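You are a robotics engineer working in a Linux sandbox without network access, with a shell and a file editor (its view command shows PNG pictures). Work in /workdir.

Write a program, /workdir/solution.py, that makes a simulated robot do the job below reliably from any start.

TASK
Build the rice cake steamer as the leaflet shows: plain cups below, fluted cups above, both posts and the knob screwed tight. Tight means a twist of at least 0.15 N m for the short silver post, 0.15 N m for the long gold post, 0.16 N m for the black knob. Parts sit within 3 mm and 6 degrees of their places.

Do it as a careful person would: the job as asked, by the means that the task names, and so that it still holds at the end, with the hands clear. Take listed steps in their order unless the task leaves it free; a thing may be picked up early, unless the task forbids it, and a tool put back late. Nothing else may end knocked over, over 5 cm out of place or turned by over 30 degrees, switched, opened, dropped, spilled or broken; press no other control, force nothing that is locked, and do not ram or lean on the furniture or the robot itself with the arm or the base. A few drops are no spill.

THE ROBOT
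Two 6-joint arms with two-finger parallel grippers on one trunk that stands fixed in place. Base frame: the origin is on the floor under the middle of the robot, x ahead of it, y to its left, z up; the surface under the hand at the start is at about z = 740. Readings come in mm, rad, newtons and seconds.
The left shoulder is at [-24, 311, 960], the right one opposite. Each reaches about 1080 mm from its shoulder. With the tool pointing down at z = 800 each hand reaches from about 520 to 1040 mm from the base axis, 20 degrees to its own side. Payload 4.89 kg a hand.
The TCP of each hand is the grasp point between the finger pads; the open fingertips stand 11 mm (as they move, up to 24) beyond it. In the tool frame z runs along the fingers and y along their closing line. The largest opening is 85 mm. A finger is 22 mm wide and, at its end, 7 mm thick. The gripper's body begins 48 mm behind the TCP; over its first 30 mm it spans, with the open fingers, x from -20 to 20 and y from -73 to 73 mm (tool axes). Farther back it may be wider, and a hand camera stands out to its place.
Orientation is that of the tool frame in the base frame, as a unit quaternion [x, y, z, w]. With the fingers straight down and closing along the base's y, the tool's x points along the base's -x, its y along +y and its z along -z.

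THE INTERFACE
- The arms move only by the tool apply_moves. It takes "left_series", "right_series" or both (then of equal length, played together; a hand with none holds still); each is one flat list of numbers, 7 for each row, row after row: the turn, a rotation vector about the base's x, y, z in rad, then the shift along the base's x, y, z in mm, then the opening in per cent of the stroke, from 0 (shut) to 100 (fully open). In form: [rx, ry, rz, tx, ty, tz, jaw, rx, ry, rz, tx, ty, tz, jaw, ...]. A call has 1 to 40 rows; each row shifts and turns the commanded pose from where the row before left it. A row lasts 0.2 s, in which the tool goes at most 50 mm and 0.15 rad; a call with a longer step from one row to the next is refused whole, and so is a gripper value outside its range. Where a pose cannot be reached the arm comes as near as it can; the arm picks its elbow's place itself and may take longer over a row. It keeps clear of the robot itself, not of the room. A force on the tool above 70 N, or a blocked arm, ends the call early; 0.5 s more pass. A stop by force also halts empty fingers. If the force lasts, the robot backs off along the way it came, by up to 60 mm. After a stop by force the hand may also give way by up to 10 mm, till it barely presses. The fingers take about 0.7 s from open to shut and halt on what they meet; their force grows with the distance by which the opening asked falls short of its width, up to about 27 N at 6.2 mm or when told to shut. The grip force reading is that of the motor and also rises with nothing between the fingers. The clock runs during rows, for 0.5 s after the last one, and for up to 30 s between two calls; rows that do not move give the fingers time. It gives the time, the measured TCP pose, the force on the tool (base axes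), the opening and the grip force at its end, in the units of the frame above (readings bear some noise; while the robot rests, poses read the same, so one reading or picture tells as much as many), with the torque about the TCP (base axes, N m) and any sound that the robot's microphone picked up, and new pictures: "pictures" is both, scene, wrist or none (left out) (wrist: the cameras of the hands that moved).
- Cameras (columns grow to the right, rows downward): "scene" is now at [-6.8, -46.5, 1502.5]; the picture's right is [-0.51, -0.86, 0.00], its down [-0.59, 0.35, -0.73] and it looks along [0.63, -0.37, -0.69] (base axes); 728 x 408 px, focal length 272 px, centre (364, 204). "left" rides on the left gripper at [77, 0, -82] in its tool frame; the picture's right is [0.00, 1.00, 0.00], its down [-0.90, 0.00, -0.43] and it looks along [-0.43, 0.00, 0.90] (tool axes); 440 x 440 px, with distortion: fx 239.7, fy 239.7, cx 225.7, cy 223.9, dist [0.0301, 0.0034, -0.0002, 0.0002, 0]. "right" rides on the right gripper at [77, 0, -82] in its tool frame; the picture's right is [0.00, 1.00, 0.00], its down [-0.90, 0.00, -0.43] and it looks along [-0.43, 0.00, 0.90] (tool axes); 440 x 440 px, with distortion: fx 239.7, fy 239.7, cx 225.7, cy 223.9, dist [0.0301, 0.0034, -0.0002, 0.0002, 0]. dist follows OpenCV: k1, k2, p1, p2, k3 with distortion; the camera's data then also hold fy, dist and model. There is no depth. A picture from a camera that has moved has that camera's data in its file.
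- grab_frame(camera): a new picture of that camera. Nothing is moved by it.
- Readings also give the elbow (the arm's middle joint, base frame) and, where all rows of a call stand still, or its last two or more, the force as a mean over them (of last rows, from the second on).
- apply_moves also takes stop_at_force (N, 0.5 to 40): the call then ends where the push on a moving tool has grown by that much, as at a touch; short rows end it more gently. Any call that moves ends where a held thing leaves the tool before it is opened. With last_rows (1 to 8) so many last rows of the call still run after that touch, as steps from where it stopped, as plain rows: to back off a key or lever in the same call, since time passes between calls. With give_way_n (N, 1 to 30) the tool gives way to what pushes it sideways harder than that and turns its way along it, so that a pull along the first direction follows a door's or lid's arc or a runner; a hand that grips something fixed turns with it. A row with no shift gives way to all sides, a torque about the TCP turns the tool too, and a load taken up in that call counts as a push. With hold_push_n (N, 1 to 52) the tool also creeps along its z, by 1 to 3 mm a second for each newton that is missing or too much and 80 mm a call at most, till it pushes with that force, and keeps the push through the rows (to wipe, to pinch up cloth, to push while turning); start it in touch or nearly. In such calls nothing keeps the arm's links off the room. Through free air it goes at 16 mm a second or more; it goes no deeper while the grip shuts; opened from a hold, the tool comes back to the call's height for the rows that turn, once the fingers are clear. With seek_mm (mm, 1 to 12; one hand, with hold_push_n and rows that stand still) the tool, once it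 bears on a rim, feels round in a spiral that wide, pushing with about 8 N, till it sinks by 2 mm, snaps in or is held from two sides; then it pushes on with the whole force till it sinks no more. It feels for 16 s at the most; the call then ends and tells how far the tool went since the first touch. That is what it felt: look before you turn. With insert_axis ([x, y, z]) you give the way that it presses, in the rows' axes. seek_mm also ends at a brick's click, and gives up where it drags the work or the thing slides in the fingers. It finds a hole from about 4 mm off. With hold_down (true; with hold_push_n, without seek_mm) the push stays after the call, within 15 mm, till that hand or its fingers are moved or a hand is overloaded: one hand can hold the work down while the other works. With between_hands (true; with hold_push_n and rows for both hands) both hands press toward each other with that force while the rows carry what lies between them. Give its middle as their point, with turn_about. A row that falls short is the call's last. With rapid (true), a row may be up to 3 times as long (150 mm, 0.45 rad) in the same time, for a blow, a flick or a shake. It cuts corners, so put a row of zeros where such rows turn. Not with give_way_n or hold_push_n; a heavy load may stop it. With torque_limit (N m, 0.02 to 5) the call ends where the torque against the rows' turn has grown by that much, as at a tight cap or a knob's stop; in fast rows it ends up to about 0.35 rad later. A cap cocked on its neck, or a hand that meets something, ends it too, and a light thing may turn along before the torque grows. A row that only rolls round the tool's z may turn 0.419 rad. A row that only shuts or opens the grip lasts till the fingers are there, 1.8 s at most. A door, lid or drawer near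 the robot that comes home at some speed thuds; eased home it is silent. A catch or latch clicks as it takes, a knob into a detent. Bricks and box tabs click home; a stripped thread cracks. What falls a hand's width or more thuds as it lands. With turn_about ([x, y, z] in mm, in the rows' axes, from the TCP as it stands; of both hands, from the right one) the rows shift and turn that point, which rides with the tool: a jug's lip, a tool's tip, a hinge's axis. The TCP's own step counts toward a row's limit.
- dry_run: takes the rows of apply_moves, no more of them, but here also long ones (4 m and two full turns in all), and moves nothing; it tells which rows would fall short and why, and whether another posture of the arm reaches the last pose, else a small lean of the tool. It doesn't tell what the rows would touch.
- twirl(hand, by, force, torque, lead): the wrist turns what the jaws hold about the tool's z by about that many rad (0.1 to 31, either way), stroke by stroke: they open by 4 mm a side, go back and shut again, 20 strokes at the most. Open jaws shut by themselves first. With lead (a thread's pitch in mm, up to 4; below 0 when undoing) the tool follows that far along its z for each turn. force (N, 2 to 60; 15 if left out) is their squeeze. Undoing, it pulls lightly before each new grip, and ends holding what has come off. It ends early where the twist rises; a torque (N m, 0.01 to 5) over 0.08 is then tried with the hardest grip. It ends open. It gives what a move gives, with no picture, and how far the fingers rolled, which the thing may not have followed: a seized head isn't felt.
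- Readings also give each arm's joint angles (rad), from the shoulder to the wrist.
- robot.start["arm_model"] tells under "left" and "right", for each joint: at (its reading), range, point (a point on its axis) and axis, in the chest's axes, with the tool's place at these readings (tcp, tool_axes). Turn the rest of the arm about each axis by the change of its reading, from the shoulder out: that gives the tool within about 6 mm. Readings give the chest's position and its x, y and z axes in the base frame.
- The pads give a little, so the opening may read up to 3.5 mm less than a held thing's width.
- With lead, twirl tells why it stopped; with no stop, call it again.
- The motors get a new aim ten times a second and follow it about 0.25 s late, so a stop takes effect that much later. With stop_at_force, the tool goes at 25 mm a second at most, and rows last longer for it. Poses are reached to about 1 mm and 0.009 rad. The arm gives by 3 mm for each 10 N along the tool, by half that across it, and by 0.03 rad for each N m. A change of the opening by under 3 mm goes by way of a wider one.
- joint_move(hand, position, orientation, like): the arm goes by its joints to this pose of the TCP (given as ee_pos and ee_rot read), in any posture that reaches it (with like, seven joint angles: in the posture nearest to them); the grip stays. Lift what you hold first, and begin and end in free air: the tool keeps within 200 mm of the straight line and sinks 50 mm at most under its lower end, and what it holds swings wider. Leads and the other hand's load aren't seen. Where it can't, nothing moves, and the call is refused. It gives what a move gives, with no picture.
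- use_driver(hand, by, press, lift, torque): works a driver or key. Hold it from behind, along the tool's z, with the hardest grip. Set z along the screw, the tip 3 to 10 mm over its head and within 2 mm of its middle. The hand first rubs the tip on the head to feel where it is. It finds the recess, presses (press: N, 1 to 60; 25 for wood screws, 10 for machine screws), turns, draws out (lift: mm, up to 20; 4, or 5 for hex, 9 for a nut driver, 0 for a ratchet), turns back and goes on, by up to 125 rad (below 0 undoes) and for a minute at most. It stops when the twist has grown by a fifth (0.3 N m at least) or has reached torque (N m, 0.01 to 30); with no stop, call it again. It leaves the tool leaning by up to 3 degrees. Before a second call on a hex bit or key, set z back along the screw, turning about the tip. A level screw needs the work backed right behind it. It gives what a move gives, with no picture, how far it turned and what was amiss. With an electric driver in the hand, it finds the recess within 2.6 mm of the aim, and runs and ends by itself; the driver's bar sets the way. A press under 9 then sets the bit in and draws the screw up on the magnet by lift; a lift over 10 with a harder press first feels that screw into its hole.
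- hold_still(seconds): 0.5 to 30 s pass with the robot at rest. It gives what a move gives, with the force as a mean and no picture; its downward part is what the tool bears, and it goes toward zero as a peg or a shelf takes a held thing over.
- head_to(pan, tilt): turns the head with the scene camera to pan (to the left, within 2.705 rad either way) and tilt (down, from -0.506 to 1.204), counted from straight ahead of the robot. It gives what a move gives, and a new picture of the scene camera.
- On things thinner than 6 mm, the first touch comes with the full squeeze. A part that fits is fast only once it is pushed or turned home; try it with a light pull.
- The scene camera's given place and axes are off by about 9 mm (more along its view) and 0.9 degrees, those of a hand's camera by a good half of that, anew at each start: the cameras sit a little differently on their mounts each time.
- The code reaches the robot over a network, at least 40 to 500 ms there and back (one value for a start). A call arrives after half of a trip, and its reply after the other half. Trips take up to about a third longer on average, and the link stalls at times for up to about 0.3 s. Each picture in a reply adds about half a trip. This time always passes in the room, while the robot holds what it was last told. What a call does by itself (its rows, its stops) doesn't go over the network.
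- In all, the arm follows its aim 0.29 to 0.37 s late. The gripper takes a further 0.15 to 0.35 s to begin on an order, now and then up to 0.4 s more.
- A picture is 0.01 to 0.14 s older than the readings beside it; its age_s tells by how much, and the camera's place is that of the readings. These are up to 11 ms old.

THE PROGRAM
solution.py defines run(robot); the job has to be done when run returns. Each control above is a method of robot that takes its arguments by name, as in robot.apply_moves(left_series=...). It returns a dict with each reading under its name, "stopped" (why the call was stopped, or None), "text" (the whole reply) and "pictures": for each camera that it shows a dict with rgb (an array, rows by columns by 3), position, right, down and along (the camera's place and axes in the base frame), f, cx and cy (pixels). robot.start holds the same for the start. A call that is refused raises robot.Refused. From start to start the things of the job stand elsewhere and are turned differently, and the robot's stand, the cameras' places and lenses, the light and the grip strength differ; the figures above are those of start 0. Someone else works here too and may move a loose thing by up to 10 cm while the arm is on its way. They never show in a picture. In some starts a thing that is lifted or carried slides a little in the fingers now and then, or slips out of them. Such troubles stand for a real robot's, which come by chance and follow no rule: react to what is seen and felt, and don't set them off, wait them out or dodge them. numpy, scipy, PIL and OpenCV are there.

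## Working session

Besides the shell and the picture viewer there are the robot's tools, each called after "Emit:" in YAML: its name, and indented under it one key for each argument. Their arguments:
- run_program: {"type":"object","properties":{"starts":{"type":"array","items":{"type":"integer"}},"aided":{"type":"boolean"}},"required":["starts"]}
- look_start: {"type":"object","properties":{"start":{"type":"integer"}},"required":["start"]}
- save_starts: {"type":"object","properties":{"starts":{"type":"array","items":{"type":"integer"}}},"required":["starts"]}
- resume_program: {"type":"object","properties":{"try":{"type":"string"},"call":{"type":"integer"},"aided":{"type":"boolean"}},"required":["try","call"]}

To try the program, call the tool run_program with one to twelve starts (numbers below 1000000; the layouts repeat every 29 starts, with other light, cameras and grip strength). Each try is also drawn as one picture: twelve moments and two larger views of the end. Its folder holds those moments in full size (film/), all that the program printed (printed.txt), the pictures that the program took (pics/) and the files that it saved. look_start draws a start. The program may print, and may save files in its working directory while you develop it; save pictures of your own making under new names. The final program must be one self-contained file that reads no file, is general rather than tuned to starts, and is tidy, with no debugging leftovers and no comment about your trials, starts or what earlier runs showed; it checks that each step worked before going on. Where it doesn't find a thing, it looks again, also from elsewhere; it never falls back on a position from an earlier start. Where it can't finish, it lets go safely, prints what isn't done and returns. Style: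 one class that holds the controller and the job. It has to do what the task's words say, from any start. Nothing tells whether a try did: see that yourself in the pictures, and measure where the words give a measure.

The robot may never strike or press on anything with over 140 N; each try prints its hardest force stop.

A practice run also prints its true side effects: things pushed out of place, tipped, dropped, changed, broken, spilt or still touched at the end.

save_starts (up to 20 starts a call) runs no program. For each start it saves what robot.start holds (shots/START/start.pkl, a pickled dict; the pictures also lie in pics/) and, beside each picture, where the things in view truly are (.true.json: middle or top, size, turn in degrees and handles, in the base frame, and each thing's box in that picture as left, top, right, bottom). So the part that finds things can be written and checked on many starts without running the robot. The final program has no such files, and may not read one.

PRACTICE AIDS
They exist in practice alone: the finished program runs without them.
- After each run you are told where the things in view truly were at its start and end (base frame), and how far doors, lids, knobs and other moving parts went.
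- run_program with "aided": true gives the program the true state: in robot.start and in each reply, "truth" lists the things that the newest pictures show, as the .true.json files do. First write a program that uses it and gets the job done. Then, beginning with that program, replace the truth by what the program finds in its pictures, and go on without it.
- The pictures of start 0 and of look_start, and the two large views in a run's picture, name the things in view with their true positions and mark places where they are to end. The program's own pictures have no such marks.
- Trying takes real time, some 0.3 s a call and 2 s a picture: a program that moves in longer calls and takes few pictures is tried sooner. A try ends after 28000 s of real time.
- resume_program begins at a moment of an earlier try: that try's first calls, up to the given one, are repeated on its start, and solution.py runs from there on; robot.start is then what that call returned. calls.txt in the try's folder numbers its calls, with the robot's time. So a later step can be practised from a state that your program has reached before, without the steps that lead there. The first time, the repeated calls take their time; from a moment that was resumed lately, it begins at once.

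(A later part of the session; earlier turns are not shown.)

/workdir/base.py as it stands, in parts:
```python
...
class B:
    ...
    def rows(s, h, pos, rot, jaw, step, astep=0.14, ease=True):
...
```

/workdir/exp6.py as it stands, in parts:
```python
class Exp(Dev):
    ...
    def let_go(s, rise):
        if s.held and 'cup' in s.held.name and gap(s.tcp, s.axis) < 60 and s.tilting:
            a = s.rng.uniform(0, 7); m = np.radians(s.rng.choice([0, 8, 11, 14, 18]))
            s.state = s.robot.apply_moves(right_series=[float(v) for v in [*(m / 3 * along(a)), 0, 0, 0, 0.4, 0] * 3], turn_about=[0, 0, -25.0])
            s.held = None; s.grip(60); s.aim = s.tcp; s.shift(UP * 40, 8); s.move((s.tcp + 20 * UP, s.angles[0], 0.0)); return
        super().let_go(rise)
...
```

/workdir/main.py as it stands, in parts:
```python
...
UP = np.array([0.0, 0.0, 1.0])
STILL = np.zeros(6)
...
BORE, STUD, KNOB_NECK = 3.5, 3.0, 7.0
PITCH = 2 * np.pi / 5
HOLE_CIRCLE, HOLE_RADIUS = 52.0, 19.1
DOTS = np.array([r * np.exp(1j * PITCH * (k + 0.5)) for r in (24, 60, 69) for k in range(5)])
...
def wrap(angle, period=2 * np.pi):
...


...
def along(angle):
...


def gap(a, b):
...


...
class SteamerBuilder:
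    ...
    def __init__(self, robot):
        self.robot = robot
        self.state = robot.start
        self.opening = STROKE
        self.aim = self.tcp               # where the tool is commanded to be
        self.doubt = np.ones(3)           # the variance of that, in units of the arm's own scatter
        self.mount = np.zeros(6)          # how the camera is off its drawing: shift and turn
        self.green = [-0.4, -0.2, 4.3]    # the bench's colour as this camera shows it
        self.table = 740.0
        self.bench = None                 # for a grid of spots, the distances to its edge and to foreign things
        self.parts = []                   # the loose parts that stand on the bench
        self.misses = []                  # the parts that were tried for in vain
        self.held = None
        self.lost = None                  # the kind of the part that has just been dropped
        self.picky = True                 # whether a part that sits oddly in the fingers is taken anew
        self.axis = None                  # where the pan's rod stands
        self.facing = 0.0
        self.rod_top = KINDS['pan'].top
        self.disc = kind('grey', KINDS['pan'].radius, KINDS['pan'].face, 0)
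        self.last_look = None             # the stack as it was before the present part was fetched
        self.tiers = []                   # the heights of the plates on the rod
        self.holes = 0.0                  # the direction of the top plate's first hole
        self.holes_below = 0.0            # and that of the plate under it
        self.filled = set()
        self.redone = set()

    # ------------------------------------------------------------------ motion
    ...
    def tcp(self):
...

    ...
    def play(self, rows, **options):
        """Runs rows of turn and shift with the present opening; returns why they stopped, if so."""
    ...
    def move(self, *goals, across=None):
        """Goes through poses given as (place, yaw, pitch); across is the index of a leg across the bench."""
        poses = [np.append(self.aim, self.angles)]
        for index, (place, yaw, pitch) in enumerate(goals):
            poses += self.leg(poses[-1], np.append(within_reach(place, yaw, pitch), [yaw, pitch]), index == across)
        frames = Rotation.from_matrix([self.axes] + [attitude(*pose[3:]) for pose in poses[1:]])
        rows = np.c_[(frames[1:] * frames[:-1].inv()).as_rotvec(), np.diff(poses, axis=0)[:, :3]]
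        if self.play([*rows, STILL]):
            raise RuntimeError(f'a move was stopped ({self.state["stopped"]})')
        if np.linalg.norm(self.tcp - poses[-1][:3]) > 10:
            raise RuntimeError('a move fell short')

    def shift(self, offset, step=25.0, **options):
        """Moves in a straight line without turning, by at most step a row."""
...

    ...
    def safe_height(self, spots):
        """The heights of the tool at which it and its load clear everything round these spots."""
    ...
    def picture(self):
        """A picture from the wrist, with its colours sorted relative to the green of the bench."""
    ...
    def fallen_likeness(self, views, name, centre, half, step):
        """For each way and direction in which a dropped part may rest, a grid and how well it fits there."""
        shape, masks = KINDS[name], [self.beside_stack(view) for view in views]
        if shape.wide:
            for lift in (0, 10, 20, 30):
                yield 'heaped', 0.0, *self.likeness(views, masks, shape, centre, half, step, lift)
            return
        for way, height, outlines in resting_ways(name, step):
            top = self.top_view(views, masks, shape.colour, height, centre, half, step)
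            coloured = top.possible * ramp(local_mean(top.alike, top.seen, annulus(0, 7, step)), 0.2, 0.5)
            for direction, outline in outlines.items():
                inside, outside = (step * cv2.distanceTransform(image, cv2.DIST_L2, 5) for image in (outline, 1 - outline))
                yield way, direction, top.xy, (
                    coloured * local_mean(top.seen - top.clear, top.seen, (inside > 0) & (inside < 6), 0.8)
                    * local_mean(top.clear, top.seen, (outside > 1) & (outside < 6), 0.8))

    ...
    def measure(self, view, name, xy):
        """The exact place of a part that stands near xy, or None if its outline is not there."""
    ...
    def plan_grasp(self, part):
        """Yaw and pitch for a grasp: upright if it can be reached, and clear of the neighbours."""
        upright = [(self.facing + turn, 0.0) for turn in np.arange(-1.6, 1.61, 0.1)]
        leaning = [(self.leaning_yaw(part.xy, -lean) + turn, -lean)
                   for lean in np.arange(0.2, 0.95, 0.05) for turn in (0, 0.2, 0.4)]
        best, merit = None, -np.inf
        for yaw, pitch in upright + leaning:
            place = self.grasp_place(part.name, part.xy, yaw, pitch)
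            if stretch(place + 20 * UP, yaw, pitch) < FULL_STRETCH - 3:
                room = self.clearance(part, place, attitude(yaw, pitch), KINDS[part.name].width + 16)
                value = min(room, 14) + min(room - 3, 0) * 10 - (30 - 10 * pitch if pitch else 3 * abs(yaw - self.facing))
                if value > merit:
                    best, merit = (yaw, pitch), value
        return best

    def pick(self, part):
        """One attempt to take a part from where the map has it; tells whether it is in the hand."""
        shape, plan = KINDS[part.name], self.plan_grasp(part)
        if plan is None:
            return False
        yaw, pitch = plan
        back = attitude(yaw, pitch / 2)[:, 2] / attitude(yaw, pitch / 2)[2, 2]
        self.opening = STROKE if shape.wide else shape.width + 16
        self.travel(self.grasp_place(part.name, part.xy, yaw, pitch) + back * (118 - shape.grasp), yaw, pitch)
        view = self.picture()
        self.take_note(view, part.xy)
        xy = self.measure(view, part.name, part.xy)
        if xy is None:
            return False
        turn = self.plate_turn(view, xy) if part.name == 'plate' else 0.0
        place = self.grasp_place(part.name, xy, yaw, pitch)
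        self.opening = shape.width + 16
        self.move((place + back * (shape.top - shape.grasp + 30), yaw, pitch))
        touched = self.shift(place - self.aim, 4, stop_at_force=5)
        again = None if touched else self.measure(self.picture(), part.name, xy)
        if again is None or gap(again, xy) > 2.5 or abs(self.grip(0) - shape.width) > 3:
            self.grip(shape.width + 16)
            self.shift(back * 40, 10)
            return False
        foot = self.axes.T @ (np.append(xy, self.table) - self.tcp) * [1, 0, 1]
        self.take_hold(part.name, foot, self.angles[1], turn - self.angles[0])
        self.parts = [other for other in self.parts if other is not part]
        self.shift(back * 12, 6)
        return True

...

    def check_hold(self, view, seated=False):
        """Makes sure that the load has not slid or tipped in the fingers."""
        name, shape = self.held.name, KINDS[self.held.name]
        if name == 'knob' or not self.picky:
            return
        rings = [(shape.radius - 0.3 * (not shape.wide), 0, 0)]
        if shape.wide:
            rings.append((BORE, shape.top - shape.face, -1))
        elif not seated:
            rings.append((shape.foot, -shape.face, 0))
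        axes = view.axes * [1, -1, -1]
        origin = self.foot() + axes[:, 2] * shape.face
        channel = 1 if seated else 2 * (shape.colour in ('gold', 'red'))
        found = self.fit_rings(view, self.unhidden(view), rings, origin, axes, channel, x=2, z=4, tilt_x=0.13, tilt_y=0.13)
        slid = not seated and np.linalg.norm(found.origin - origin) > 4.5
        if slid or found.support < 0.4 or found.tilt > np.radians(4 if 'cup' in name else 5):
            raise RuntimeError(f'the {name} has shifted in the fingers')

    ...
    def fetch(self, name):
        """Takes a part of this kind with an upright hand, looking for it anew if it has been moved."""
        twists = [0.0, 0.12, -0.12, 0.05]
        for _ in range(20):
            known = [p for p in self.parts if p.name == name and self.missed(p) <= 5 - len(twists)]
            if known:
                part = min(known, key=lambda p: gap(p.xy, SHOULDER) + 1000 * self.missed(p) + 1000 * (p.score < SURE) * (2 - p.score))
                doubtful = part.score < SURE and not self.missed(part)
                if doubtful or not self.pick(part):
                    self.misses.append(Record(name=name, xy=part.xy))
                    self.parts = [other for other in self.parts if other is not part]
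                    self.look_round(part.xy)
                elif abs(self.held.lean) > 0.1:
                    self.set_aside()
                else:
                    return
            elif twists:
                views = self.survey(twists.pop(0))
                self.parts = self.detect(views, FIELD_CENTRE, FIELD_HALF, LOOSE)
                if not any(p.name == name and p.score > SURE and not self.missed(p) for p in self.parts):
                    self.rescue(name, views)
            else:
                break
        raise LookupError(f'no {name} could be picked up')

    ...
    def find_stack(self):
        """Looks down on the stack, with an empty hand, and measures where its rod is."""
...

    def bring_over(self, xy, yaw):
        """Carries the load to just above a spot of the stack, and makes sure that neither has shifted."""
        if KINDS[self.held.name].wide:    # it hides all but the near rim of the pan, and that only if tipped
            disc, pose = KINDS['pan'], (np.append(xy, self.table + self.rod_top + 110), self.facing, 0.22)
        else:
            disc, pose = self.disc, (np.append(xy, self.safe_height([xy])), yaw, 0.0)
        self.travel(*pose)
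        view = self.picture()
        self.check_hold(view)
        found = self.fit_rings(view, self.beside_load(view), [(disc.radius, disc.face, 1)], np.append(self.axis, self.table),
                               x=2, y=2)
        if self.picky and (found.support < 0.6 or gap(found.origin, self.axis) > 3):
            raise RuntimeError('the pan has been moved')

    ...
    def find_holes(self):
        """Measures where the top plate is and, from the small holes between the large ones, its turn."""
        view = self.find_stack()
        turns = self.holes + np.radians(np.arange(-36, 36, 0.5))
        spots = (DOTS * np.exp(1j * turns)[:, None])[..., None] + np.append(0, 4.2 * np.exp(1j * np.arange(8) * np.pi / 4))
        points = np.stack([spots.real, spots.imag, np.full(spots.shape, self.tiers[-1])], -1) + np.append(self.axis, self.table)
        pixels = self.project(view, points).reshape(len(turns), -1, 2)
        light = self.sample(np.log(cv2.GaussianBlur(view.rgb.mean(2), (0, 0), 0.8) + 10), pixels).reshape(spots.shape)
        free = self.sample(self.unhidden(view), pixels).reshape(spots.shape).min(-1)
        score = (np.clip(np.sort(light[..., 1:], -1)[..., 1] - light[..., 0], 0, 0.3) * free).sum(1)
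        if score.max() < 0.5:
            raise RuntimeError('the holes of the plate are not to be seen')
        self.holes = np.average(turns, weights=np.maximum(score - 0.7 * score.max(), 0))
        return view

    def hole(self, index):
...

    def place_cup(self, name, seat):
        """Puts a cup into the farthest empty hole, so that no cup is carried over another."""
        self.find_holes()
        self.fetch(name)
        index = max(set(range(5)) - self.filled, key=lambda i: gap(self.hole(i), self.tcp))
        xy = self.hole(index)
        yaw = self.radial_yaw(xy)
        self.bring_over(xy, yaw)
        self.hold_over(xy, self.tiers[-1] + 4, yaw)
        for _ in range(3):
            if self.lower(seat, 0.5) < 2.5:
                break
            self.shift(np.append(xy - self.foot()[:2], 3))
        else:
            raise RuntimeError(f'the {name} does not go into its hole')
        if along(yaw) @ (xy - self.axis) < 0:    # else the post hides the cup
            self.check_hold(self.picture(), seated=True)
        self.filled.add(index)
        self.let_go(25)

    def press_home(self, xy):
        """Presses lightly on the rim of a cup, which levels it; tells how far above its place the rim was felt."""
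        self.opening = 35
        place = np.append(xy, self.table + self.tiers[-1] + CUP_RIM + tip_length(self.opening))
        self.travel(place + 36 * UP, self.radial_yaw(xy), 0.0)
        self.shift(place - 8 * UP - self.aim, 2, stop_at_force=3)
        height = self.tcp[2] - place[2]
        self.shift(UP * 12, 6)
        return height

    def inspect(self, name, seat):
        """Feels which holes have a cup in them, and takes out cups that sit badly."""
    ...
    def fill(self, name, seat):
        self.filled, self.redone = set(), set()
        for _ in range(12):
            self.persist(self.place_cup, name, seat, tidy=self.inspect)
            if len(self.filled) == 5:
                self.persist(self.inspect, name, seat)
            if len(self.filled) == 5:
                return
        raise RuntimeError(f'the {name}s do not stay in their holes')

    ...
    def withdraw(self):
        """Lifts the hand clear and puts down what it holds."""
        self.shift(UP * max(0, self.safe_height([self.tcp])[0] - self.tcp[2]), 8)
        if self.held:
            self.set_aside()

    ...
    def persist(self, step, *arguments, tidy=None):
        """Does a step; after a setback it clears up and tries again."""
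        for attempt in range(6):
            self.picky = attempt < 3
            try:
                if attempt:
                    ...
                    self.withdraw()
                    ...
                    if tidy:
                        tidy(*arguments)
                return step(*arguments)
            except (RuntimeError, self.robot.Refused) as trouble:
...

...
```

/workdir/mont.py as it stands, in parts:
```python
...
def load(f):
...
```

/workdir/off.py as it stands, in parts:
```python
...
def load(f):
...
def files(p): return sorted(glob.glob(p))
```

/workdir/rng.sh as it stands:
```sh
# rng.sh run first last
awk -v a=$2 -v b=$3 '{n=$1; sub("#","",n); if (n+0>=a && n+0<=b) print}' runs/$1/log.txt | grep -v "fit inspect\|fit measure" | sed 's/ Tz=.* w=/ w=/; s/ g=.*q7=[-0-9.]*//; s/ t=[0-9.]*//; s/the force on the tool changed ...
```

```bash
cd /workdir && for d in runs/029_start*; do echo == $d; grep -E '^[0-9]+ (CUPS|press|TAKEOUT)' $d/log.txt | cut -d' ' -f2- | tr '\n' ' ' | sed 's/CUPS before/\nBEFORE/g; s/CUPS after/\n  AFTER/g; s/press //g' | cut -c1-260; echo; done; tail -12 runs/029_start3/log.txt | cut -c1-220; python -c "
import numpy as np
r=np.random.default_rng(3)
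print([(round(np.degrees(r.uniform(0,7))),int(r.choice([0,8,11,14,18]))) for i in range(10)])"
```

```text
== runs/029_start12

BEFORE [(3, 774, 8), (4, 775, 1), (0, 773, 5), (2, 774, 0), (1, 775, 0)] pan [ 734.1 -519.8] -2.06 -0.36 -1.96 -2.06 -0.66 
  AFTER [(3, 773, 1), (4, 775, 1), (0, 773, 1), (2, 773, 0), (1, 775, 0)] pan [ 734.3 -519.6] 
BEFORE [(2, 825, 5), (3, 823, 4), (4, 823, 2), (0, 825, 1), (1, 825, 3)] pan [ 730.8 -518.9] -0.26 -0.46 -0.26 -1.76 -1.96 
  AFTER [(2, 825, 4), (3, 823, 4), (4, 823, 1), (0, 825, 1), (1, 825, 2)] pan [ 730.5 -519.2] 

== runs/029_start27

BEFORE [(2, 775, 5), (3, 775, 1), (4, 775, 1), (0, 773, 2), (1, 773, 2)] pan [ 771.9 -468.1] -2.04 -2.04 -0.44 -0.54 0.06 
  AFTER [(2, 774, 2), (3, 774, 0), (4, 775, 1), (0, 773, 0), (1, 773, 1)] pan [ 772.1 -468.3] 
BEFORE [(2, 826, 9), (3, 827, 12), (4, 826, 7), (0, 825, 1), (1, 825, 5)] pan [ 772.1 -467.1] 0.46 -1.94 0.86 0.76 1.26 
  AFTER [(2, 825, 5), (3, 825, 6), (4, 826, 6), (0, 825, 1), (1, 823, 2)] pan [ 772.5 -467.2] 

== runs/029_start3

BEFORE [(3, 775, 0), (2, 775, 5), (4, 775, 1), (1, 773, 3), (0, 774, 1)] pan [ 772.7 -483.2] -1.86 -2.86 -0.86 -0.96 -0.66 
  AFTER [(3, 775, 1), (2, 775, 3), (4, 775, 1), (1, 773, 2), (0, 774, 1)] pan [ 773.2 -483.2] 

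  #349 t=792.1 shift<withdraw rows=9  p=[785.9, -440.4, 951.1] F=[0.2, -0.6, -0.9] Tz=0.0 w=59.9 g=0.1 q7=1.55 
349 WITHDRAW
  #351 t=795.3 shift<withdraw rows=2  p=[786.0, -440.5, 952.0] F=[-0.1, -0.1, 0.1] Tz=0.01 w=85.1 g=0.0 q7=1.55 
351 WITHDRAW
  #353 t=797.9 shift<withdraw rows=2  p=[786.0, -440.5, 952.0] F=[0.9, -0.1, -0.4] Tz=-0.03 w=85.1 g=0.1 q7=1.55 
353 WITHDRAW
  #355 t=800.5 shift<withdraw rows=2  p=[786.0, -440.5, 952.0] F=[0.3, 0.1, 1.3] Tz=0.0 w=85.1 g=0.1 q7=1.55 
355 WITHDRAW
  #357 t=803.0 shift<withdraw rows=2  p=[786.0, -440.5, 952.0] F=[0.6, 0.7, -0.4] Tz=0.02 w=85.1 g=0.0 q7=1.55 
357 WITHDRAW
  #359 t=805.5 shift<withdraw rows=2  p=[786.0, -440.5, 952.0] F=[0.8, 0.1, -0.9] Tz=0.01 w=85.1 g=0.0 q7=1.55 
  #360 t=807.4 shift<build rows=4  p=[785.7, -440.2, 1010.8] F=[0.6, -0.3, -0.9] Tz=-0.01 w=85.1 g=0.1 q7=1.55 
[(34, 0), (321, 8), (233, 0), (174, 0), (192, 8), (295, 0), (46, 11), (207, 8), (173, 14), (296, 11)]
```

```bash
cd /workdir && python - <<'E'
s=open('main.py').read()
def rep(a,b):
    global s
    assert s.count(a)==1,(s.count(a),a)
    s=s.replace(a,b)
rep("""        if self.play([*rows, STILL]):
""","""        parts = int(np.linalg.norm(rows[0, :3]) / 0.12) + 1    # the first row also takes out any sideways lean
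        if self.play([*[rows[0] / parts] * parts, *rows[1:], STILL]):
""")
rep("self.shift(place - 8 * UP - self.aim, 2, stop_at_force=3)","self.shift(place - 9 * UP - self.aim, 2, stop_at_force=8)")
open('main.py','w').write(s)
E
sed -i 's/\[0, 8, 11, 14, 18\]/[11, 14, 18]/' exp6.py; cat main.py dev.py exp6.py > solution.py && python -c "import solution"
```

```text
(no output)
```

Emit:
run_program:
  starts: [12,27,3]
  aided: true

```text
start 12: the program ran to its end; ended at 775 s after 399 calls; force stops 0; side effects: none; picture: runs/030_start12/film.png
truly, at the start (base frame, mm): steamer water pan middle [731.0, -521.0, 770.0], turned -134.0 degrees; red spacer middle [549.0, -423.0, 752.0], turned -172.0 degrees; five-hole plate middle [898.0, -382.0, 748.0], turned -135.0 degrees; plain silver cup middle [687.0, -266.0, 753.0], turned 142.0 degrees; plain silver cup middle [469.0, -454.0, 753.0], turned 139.0 degrees; plain silver cup middle [383.0, -564.0, 753.0], turned -129.0 degrees; plain silver cup middle [324.0, -707.0, 753.0], turned -8.0 degrees; plain silver cup middle [285.0, -636.0, 753.0], turned 47.0 degrees; five-hole plate middle [849.0, -191.0, 748.0], turned -110.0 degrees; fluted gold cup middle [641.0, -423.0, 753.0], turned 137.0 degrees; fluted gold cup middle [569.0, -489.0, 753.0], turned 156.0 degrees; fluted gold cup middle [506.0, -554.0, 753.0], turned 158.0 degrees; fluted gold cup middle [449.0, -620.0, 753.0], turned 167.0 degrees; fluted gold cup middle [402.0, -767.0, 753.0], turned -162.0 degrees; cone drip cover middle [579.0, -683.0, 759.0], turned 132.0 degrees; short silver post middle [746.0, -312.0, 771.0], turned 155.0 degrees
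truly, at the end (base frame, mm): steamer water pan middle [729.0, -520.0, 770.0], turned -137.0 degrees; red spacer middle [729.0, -520.0, 760.0], turned -102.0 degrees; five-hole plate middle [730.0, -519.0, 830.0], turned -176.0 degrees; plain silver cup middle [680.0, -536.0, 773.0], turned -162.0 degrees; plain silver cup middle [699.0, -478.0, 773.0], turned -24.0 degrees; five-hole plate middle [729.0, -520.0, 780.0], turned -108.0 degrees; fluted gold cup middle [682.0, -539.0, 824.0], turned -164.0 degrees; fluted gold cup middle [733.0, -572.0, 823.0], turned 94.0 degrees; fluted gold cup middle [757.0, -475.0, 823.0], turned 88.0 degrees; fluted gold cup middle [780.0, -532.0, 823.0], turned -164.0 degrees; fluted gold cup middle [697.0, -480.0, 823.0], turned -170.0 degrees; cone drip cover middle [579.0, -683.0, 759.0], turned 132.0 degrees; short silver post middle [729.0, -520.0, 819.0], turned 137.0 degrees; long gold post middle [729.0, -520.0, 874.0], turned -157.0 degrees; black knob middle [583.0, -393.0, 752.0], turned 44.0 degrees; leaflet middle [902.0, -653.0, 873.0], turned -135.0 degrees
truly, parts that move: mailer left inner wall turns from 90 (shut) to 0 (open) degrees: -0 at the start, -0 to -0 on the way, -0 at the end
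Given up: done. Not done: fluted cup, cover, knob.

start 27: the program ran to its end; ended at 879 s after 389 calls; force stops 0; side effects: none; picture: runs/030_start27/film.png
truly, at the start (base frame, mm): steamer water pan middle [773.0, -469.0, 770.0], turned -134.0 degrees; red spacer middle [699.0, -310.0, 752.0], turned -109.0 degrees; five-hole plate middle [933.0, -346.0, 748.0], turned -135.0 degrees; plain silver cup middle [575.0, -353.0, 753.0], turned 50.0 degrees; plain silver cup middle [530.0, -410.0, 753.0], turned 147.0 degrees; plain silver cup middle [488.0, -480.0, 753.0], turned 137.0 degrees; plain silver cup middle [412.0, -518.0, 753.0], turned 24.0 degrees; plain silver cup middle [360.0, -685.0, 753.0], turned -4.0 degrees; five-hole plate middle [837.0, -174.0, 748.0], turned 141.0 degrees; fluted gold cup middle [654.0, -378.0, 753.0], turned 46.0 degrees; fluted gold cup middle [584.0, -491.0, 753.0], turned -12.0 degrees; fluted gold cup middle [476.0, -562.0, 753.0], turned 136.0 degrees; fluted gold cup middle [425.0, -631.0, 753.0], turned 131.0 degrees; fluted gold cup middle [489.0, -727.0, 753.0], turned 34.0 degrees; cone drip cover middle [626.0, -633.0, 759.0], turned 135.0 degrees; short silver post middle [736.0, -280.0, 771.0], turned 46.0 degrees
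truly, at the end (base frame, mm): steamer water pan middle [769.0, -468.0, 770.0], turned -139.0 degrees; five-hole plate middle [769.0, -469.0, 830.0], turned -150.0 degrees; plain silver cup middle [723.0, -444.0, 774.0], turned 28.0 degrees; plain silver cup middle [731.0, -504.0, 773.0], turned -168.0 degrees; plain silver cup middle [791.0, -515.0, 773.0], turned 116.0 degrees; plain silver cup middle [778.0, -417.0, 773.0], turned -70.0 degrees; five-hole plate middle [769.0, -468.0, 780.0], turned 134.0 degrees; fluted gold cup middle [721.0, -448.0, 825.0], turned 52.0 degrees; fluted gold cup middle [733.0, -507.0, 825.0], turned 71.0 degrees; fluted gold cup middle [774.0, -417.0, 825.0], turned 70.0 degrees; fluted gold cup middle [820.0, -458.0, 825.0], turned 172.0 degrees; fluted gold cup middle [795.0, -514.0, 823.0], turned 0.0 degrees; cone drip cover middle [626.0, -633.0, 759.0], turned 135.0 degrees; short silver post middle [769.0, -468.0, 819.0], turned 28.0 degrees; long gold post middle [769.0, -468.0, 874.0], turned -142.0 degrees; black knob middle [681.0, -231.0, 752.0], turned -44.0 degrees
Given up: done. Not done: fluted cup, cover, knob.

start 3: the program ran to its end; ended at 490 s after 164 calls; force stops 0; side effects: none; picture: runs/030_start3/film.png
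truly, at the start (base frame, mm): steamer water pan middle [772.0, -481.0, 770.0], turned -144.0 degrees; red spacer middle [694.0, -376.0, 752.0], turned 13.0 degrees; five-hole plate middle [933.0, -346.0, 748.0], turned -135.0 degrees; plain silver cup middle [571.0, -365.0, 753.0], turned 121.0 degrees; plain silver cup middle [720.0, -326.0, 753.0], turned -130.0 degrees; plain silver cup middle [469.0, -467.0, 753.0], turned 24.0 degrees; plain silver cup middle [367.0, -490.0, 753.0], turned 110.0 degrees; plain silver cup middle [346.0, -600.0, 753.0], turned 75.0 degrees; five-hole plate middle [866.0, -129.0, 748.0], turned 59.0 degrees; fluted gold cup middle [676.0, -268.0, 753.0], turned 19.0 degrees; fluted gold cup middle [609.0, -437.0, 753.0], turned 153.0 degrees; fluted gold cup middle [434.0, -714.0, 753.0], turned 12.0 degrees; fluted gold cup middle [480.0, -576.0, 753.0], turned -140.0 degrees; fluted gold cup middle [530.0, -749.0, 753.0], turned -58.0 degrees; cone drip cover middle [626.0, -633.0, 759.0], turned 135.0 degrees; short silver post middle [750.0, -218.0, 771.0], turned -72.0 degrees
truly, at the end (base frame, mm): steamer water pan middle [770.0, -451.0, 770.0], turned -144.0 degrees; red spacer middle [694.0, -376.0, 752.0], turned 13.0 degrees; five-hole plate middle [933.0, -346.0, 748.0], turned -135.0 degrees; plain silver cup middle [571.0, -365.0, 753.0], turned 121.0 degrees; plain silver cup middle [720.0, -326.0, 753.0], turned -130.0 degrees; plain silver cup middle [469.0, -467.0, 753.0], turned 24.0 degrees; five-hole plate middle [866.0, -129.0, 748.0], turned 59.0 degrees; fluted gold cup middle [676.0, -268.0, 753.0], turned 19.0 degrees; fluted gold cup middle [609.0, -437.0, 753.0], turned 153.0 degrees; fluted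 gold cup middle [434.0, -714.0, 753.0], turned 12.0 degrees; cone drip cover middle [626.0, -633.0, 759.0], turned 135.0 degrees; short silver post middle [750.0, -218.0, 771.0], turned -72.0 degrees; long gold post middle [534.0, -427.0, 776.0], turned -151.0 degrees; black knob middle [518.0, -513.0, 752.0], turned -56.0 degrees; leaflet middle [928.0, -623.0, 873.0], turned -135.0 degrees; carrying handle middle [1110.0, -177.0, 778.0], turned -135.0 degrees
Given up: no spacer could be picked up. Not done: spacer, plate, silver post, plain cup, plate, gold post, fluted cup, cover, knob.
```

```bash
cd /workdir && for d in runs/030_start{12,27}; do echo == $d; grep -E '^[0-9]+ (CUPS|press|TAKEOUT)' $d/log.txt | cut -d' ' -f2- | tr '\n' ' ' | sed 's/CUPS before/\nBEFORE/g; s/CUPS after/\n  AFTER/g; s/press //g' | cut -c1-260; echo; done; W=170 bash rng.sh 030_start3 22 75 | grep -v chart
```

```text
== runs/030_start12

BEFORE [(3, 773, 3), (4, 774, 3), (1, 773, 3), (2, 773, 4), (0, 773, 2)] pan [ 728.5 -521.8] -2.20 -2.40 -2.00 -2.20 -1.70 
  AFTER [(3, 773, 0), (4, 773, 2), (1, 773, 0), (2, 773, 2), (0, 773, 0)] pan [ 728.7 -522.2] 
BEFORE [(3, 825, 5), (4, 823, 4), (1, 823, 3), (0, 823, 0), (2, 825, 6)] pan [ 730.  -519.5] -2.40 -2.20 -2.00 -0.30 -2.20 
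  AFTER [(3, 824, 4), (4, 823, 3), (1, 823, 0), (0, 823, 0), (2, 823, 2)] pan [ 729.9 -519.7] 

== runs/030_start27

BEFORE [(2, 776, 8), (3, 775, 5), (4, 773, 1), (0, 773, 4), (1, 773, 5)] pan [ 772.3 -470.2] -2.13 -2.13 -0.53 -0.63 -1.93 
  AFTER [(2, 774, 2), (3, 774, 3), (4, 773, 1), (0, 773, 0), (1, 773, 1)] pan [ 772.7 -470.1] 
BEFORE [(2, 826, 9), (3, 826, 7), (1, 825, 4), (0, 825, 3), (4, 823, 4)] pan [ 768.1 -468.3] 0.17 0.47 0.47 -0.23 -1.83 
  AFTER [(2, 825, 5), (3, 825, 4), (1, 825, 3), (0, 825, 3), (4, 823, 3)] pan [ 769.  -468.4] 

#22 move<travel p=[906.6, -120.7, 844.1] F=[-0.6, 0.3, -0.7] w=85.4 
23 calib True 740.08 [ 0.4 -5.3  5.2] [-5.9 11.6 -5.2]
#24 move<travel p=[810.2, -503.1, 938.9] F=[0.2, 0.3, -0.4] w=85.4 
25 fit find_stack 1.00 d 0.84 grow 0.37 err [0.6 0.4]
#26 move<travel p=[696.1, -375.7, 857.3] F=[-0.2, -0.9, -0.8] w=34.5 
27 measure spacer [ 694. -372.] err [0.2 0.2]
#28 move<pick p=[694.9, -376.1, 795.7] F=[0.2, 0.3, -0.2] w=34.5 
#29 shift<pick p=[694.4, -376.8, 791.4] F=[0.1, -1.1, 1.5] w=34.5 ["stopped in row 4 : touch
#30 grip<pick p=[693.5, -375.9, 791.4] F=[-0.3, 0.0, -0.3] w=34.5 
#31 shift<pick p=[692.3, -375.6, 831.9] F=[-0.3, 0.7, 0.2] w=34.5 
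#32 move<travel p=[745.0, -367.6, 1009.7] F=[-0.1, 0.3, -0.2] w=84.9 
#34 move<travel p=[693.2, -375.3, 858.7] F=[-0.5, 0.1, 0.0] w=34.5 
35 measure spacer [ 692. -372.] err [-0.2  0.1]
#36 move<pick p=[692.0, -376.7, 793.0] F=[1.1, 0.2, 0.3] w=34.5 
#37 shift<pick p=[692.2, -376.5, 790.6] F=[-1.3, -0.5, 0.4] w=34.5 ["stopped in row 3 : touch
#38 grip<pick p=[692.3, -376.5, 790.7] F=[-0.6, 0.3, 1.1] w=34.5 
#39 shift<pick p=[691.7, -375.2, 829.4] F=[0.5, -0.1, -0.6] w=34.5 
#40 move<travel p=[743.9, -368.3, 1011.4] F=[0.2, 0.1, 0.3] w=85.2 
#42 move<travel p=[430.7, -730.8, 1046.3] F=[1.0, -0.2, 0.4] w=85.2 
#44 move<travel p=[572.0, -418.5, 1048.0] F=[-0.3, -0.1, 0.7] w=85.2 
#46 move<travel p=[687.4, -856.9, 1048.4] F=[0.4, -0.5, 0.4] w=85.2 
#48 move<travel p=[823.5, -526.1, 1051.9] F=[-1.0, 0.3, 0.0] w=85.2 
#50 move<travel p=[778.9, -157.6, 1046.7] F=[-0.8, -0.6, 0.5] w=85.2 
#52 move<travel p=[918.0, -267.7, 1050.2] F=[-0.4, -0.7, 0.4] w=85.2 
53 FALLEN spacer lying 0.55 228.00 [ 694. -376.] true [694.0, -376.0, 752.0] 0
#54 move<travel p=[757.6, -371.7, 867.2] F=[0.7, 0.4, 1.2] w=85.2 
55 FALLEN spacer lying 0.78 46.20 [ 696.2 -375.2] true [694.0, -376.0, 752.0] 0
55 PLAN -1.55 0.00 5.97
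#56 move<travel p=[694.7, -374.7, 852.6] F=[-0.4, 0.4, -0.1] w=48.1 
#57 shift<close_at p=[694.3, -374.2, 789.7] F=[-0.3, 0.4, 0.9] w=48.1 ["stopped in row 24 : touch
#58 shift<close_at p=[694.0, -375.1, 793.9] F=[-0.9, -0.9, 0.5] w=48.1 
#59 grip<close_at p=[694.0, -375.1, 793.9] F=[-0.5, 0.0, 0.0] w=0.0 
#60 grip<let_go p=[694.0, -375.1, 793.9] F=[0.4, -0.2, -0.2] w=10.0 
#61 shift<let_go p=[693.9, -373.0, 838.9] F=[0.1, -0.3, 0.2] w=10.0 
#62 move<travel p=[760.4, -369.6, 867.7] F=[0.2, 0.2, 0.5] w=85.0 
63 FALLEN spacer lying 0.78 315.00 [ 695.6 -377.2] true [694.0, -376.0, 752.0] 0
63 PLAN -1.05 0.00 3.79
#64 move<travel p=[697.5, -382.1, 852.1] F=[0.2, -0.4, 0.7] w=40.7 
#65 shift<close_at p=[698.9, -382.5, 790.8] F=[0.5, -0.3, 0.8] w=40.7 ["stopped in row 25 : touch
#66 shift<close_at p=[698.7, -381.2, 792.5] F=[0.0, 0.1, -1.0] w=40.7 
#67 grip<close_at p=[698.7, -381.4, 792.6] F=[-0.1, -0.3, -0.7] w=0.0 
#68 grip<let_go p=[698.7, -381.4, 792.6] F=[0.1, -0.1, -0.2] w=10.0 
#69 shift<let_go p=[699.6, -380.8, 838.0] F=[0.6, -0.1, -0.1] w=10.0 
#70 move<travel p=[758.0, -373.0, 867.9] F=[-0.5, -0.2, -0.3] w=84.9 
71 FALLEN spacer lying 0.78 46.20 [ 695.7 -375. ] true [694.0, -376.0, 752.0] 0
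#72 move<travel p=[472.7, -672.3, 1047.7] F=[0.1, -0.6, 0.1] w=85.2 
#74 move<travel p=[566.6, -343.4, 1048.7] F=[-0.3, -1.0, -0.5] w=84.7 
```

```bash
cd /workdir && ls runs/030_start3/*.pkl | head -16 | xargs -n1 basename | tr '\n' ' '; python - <<'E'
from off import *
for f in files('runs/030_start3/v*.pkl')[:18]:
    d=pickle.load(open(f,'rb')); print(f[-20:],[(t['centre'],t['yaw']) for t in d['truth'] if 'pan' in t['name']], d['me']['axis'])
E
python mont.py k.png 3 1.2 0 runs/030_start3/v0025_find_stack.pkl runs/030_start3/v0027_pick.pkl runs/030_start3/v0055_look_at.pkl
```

```text
v0003_look_at.pkl v0005_look_at.pkl v0007_look_at.pkl v0009_look_at.pkl v0011_look_at.pkl v0013_look_at.pkl v0015_look_at.pkl v0017_look_at.pkl v0019_look_at.pkl v0021_look_at.pkl v0023_look_at.pkl v0025_find_stack.pkl v0027_pick.pkl v0033_look_at.pkl v0035_pick.pkl v0041_look_at.pkl t3/v0003_look_at.pkl [([772.0, -481.0, 770.0], -144.0)] None
t3/v0005_look_at.pkl [([772.0, -481.0, 770.0], -144.0)] None
t3/v0007_look_at.pkl [([772.0, -481.0, 770.0], -144.0)] None
t3/v0009_look_at.pkl [([772.0, -481.0, 770.0], -144.0)] None
t3/v0011_look_at.pkl [([772.0, -481.0, 770.0], -144.0)] None
t3/v0013_look_at.pkl [([772.0, -481.0, 770.0], -144.0)] None
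t3/v0015_look_at.pkl [([772.0, -481.0, 770.0], -144.0)] None
t3/v0017_look_at.pkl [([772.0, -481.0, 770.0], -144.0)] None
t3/v0019_look_at.pkl [([772.0, -481.0, 770.0], -144.0)] None
t3/v0021_look_at.pkl [([772.0, -481.0, 770.0], -144.0)] None
t3/v0023_look_at.pkl [([772.0, -481.0, 770.0], -144.0)] None
v0025_find_stack.pkl [([772.0, -481.0, 770.0], -144.0)] [ 772. -480.]
tart3/v0027_pick.pkl [([772.0, -481.0, 770.0], -144.0)] [ 772.59 -480.6 ]
t3/v0033_look_at.pkl [([770.0, -451.0, 770.0], -143.0)] [ 772.59 -480.6 ]
tart3/v0035_pick.pkl [([770.0, -451.0, 770.0], -143.0)] [ 772.59 -480.6 ]
t3/v0041_look_at.pkl [([770.0, -451.0, 770.0], -143.0)] [ 772.59 -480.6 ]
t3/v0043_look_at.pkl [([770.0, -451.0, 770.0], -143.0)] [ 772.59 -480.6 ]
t3/v0045_look_at.pkl [([770.0, -451.0, 770.0], -143.0)] [ 772.59 -480.6 ]
```

View /workdir/k.png

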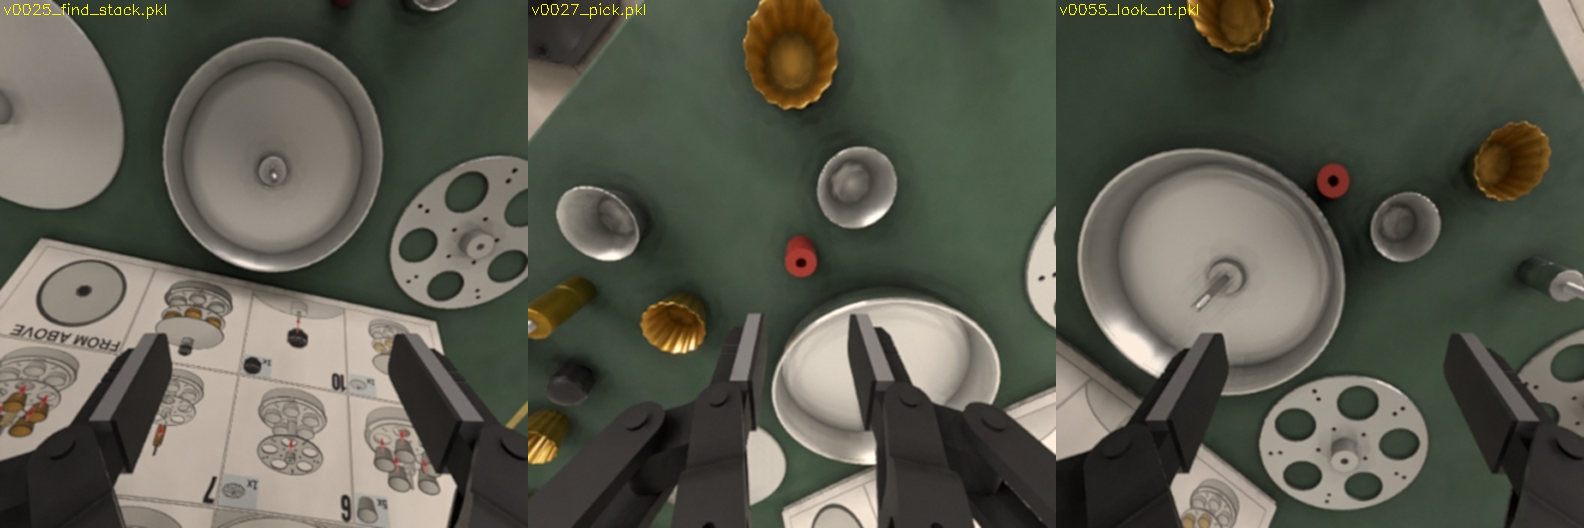

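```bash
cd /workdir && python - <<'E'
s=open('main.py').read()
def rep(a,b):
    global s
    assert s.count(a)==1,(s.count(a),a)
    s=s.replace(a,b)
rep("""        self.held = None
        self.lost = None  ""","""        self.blocked = []                 # the grasps at which the fingers met something on their way down
        self.held = None
        self.lost = None  """)
rep("""        best, merit = None, -np.inf
        for yaw, pitch in upright + leaning:""","""        blocked = [grasp.yaw for grasp in self.blocked if gap(grasp.xy, part.xy) < 10]
        best, merit = None, -np.inf
        for yaw, pitch in upright + leaning:""")
rep("""                if value > merit:
                    best, merit = (yaw, pitch), value
""","""                value -= 15 * sum(abs(wrap(yaw - old, np.pi)) < 0.5 for old in blocked)
                if value > merit:
                    best, merit = (yaw, pitch), value
""")
rep("""        again = None if touched else self.measure(self.picture(), part.name, xy)
""","""        if touched:
            self.blocked.append(Record(xy=xy, yaw=yaw))
        again = None if touched else self.measure(self.picture(), part.name, xy)
""")
rep("""                if doubtful or not self.pick(part):
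                    self.misses.append""","""                if doubtful or not self.pick(part):
                    self.check_pan()
                    self.misses.append""")
rep('''    def bring_over(self, xy, yaw):''','''    def check_pan(self):
        before = self.axis
        self.find_stack()
        if gap(self.axis, before) > 5:
            raise RuntimeError('the pan has been moved')

    def bring_over(self, xy, yaw):''')
# the press replaces the second look at a seated cup
rep("    def check_hold(self, view, seated=False):","    def check_hold(self, view):")
rep("""        rings = [(shape.radius - 0.3 * (not shape.wide), 0, 0)]
        if shape.wide:
            rings.append((BORE, shape.top - shape.face, -1))
        elif not seated:
            rings.append((shape.foot, -shape.face, 0))
""","""        if shape.wide:
            rings = [(shape.radius, 0, 0), (BORE, shape.top - shape.face, -1)]
        else:
            rings = [(shape.radius - 0.3, 0, 0), (shape.foot, -shape.face, 0)]
""")
rep("channel = 1 if seated else 2 * (shape.colour in ('gold', 'red'))","channel = 2 * (shape.colour in ('gold', 'red'))")
rep("""        slid = not seated and np.linalg.norm(found.origin - origin) > 4.5
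        if slid or found.support < 0.4 or found.tilt > np.radians(4 if 'cup' in name else 5):
""","""        if found.support < 0.4 or np.linalg.norm(found.origin - origin) > 4.5 or found.tilt > np.radians(5):
""")
rep("""        if along(yaw) @ (xy - self.axis) < 0:    # else the post hides the cup
            self.check_hold(self.picture(), seated=True)
""","")
rep("        self.filled, self.redone = set(), set()\n","        self.filled = set()\n")
rep("        self.redone = set()\n","")
rep("        self.filled = set()\n\n    # ------------------------------------------------------------------ motion","        self.filled = set()               # the holes of the top plate that have their cup\n\n    # ------------------------------------------------------------------ motion")
rep("HOLE_CIRCLE, HOLE_RADIUS = 52.0, 19.1","HOLE_CIRCLE = 52.0")
rep("""        self.holes = np.average(turns, weights=np.maximum(score - 0.7 * score.max(), 0))
        return view
""","""        self.holes = np.average(turns, weights=np.maximum(score - 0.7 * score.max(), 0))
""")
open('main.py','w').write(s)
E
grep -n "HOLE_RADIUS\|redone\|CUP_SINK" main.py; sed -n '/def inspect/,/def withdraw/p' main.py
```

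```text
    def inspect(self, name, seat):
        """Feels which holes have a cup in them, and takes out cups that sit badly."""
        self.find_holes()
        self.filled = set()
        for index in range(5):
            height = self.press_home(self.hole(index))
            if height > 3:
                self.pluck(name, self.hole(index))
            elif height > -5.5:
                self.filled.add(index)

    def fill(self, name, seat):
        self.filled = set()
        for _ in range(12):
            self.persist(self.place_cup, name, seat, tidy=self.inspect)
            if len(self.filled) == 5:
                self.persist(self.inspect, name, seat)
            if len(self.filled) == 5:
                return
        raise RuntimeError(f'the {name}s do not stay in their holes')

    # ------------------------------------------------------------------ the job

    def withdraw(self):
```

```bash
cd /workdir && python - <<'E'
s=open('main.py').read()
def rep(a,b):
    global s
    assert s.count(a)==1,(s.count(a),a)
    s=s.replace(a,b)
rep("""        self.find_holes()
        self.fetch(name)
        index = max(set(range(5)) - self.filled, key=lambda i: gap(self.hole(i), self.tcp))
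""","""        empty = set(range(5)) - self.filled
        if not empty:
            return
        self.find_holes()
        self.fetch(name)
        index = max(empty, key=lambda i: gap(self.hole(i), self.tcp))
""")
rep("    def inspect(self, name, seat):","    def inspect(self, name):")
rep("tidy=self.inspect)","tidy=lambda: self.inspect(name))")
rep("self.persist(self.inspect, name, seat)","self.persist(self.inspect, name)")
rep("                        tidy(*arguments)\n","                        tidy()\n")
rep("""        self.shift(UP * max(0, self.safe_height([self.tcp])[0] - self.tcp[2]), 8)
        if self.held:""","""        for _ in range(2):    # a move ends early where a load has just left the fingers
            if not self.shift(UP * max(0, self.safe_height([self.tcp])[0] - self.tcp[2]), 8):
                break
        if self.held:""")
open('main.py','w').write(s)
E
cat main.py dev.py > solution.py && python -c "import solution" && python -m pyflakes main.py 2>/dev/null; df -h /workdir | tail -1; du -sh runs
```

```text
/dev/vda        252G  8.3G   73G  11% /
6.6G	runs
```

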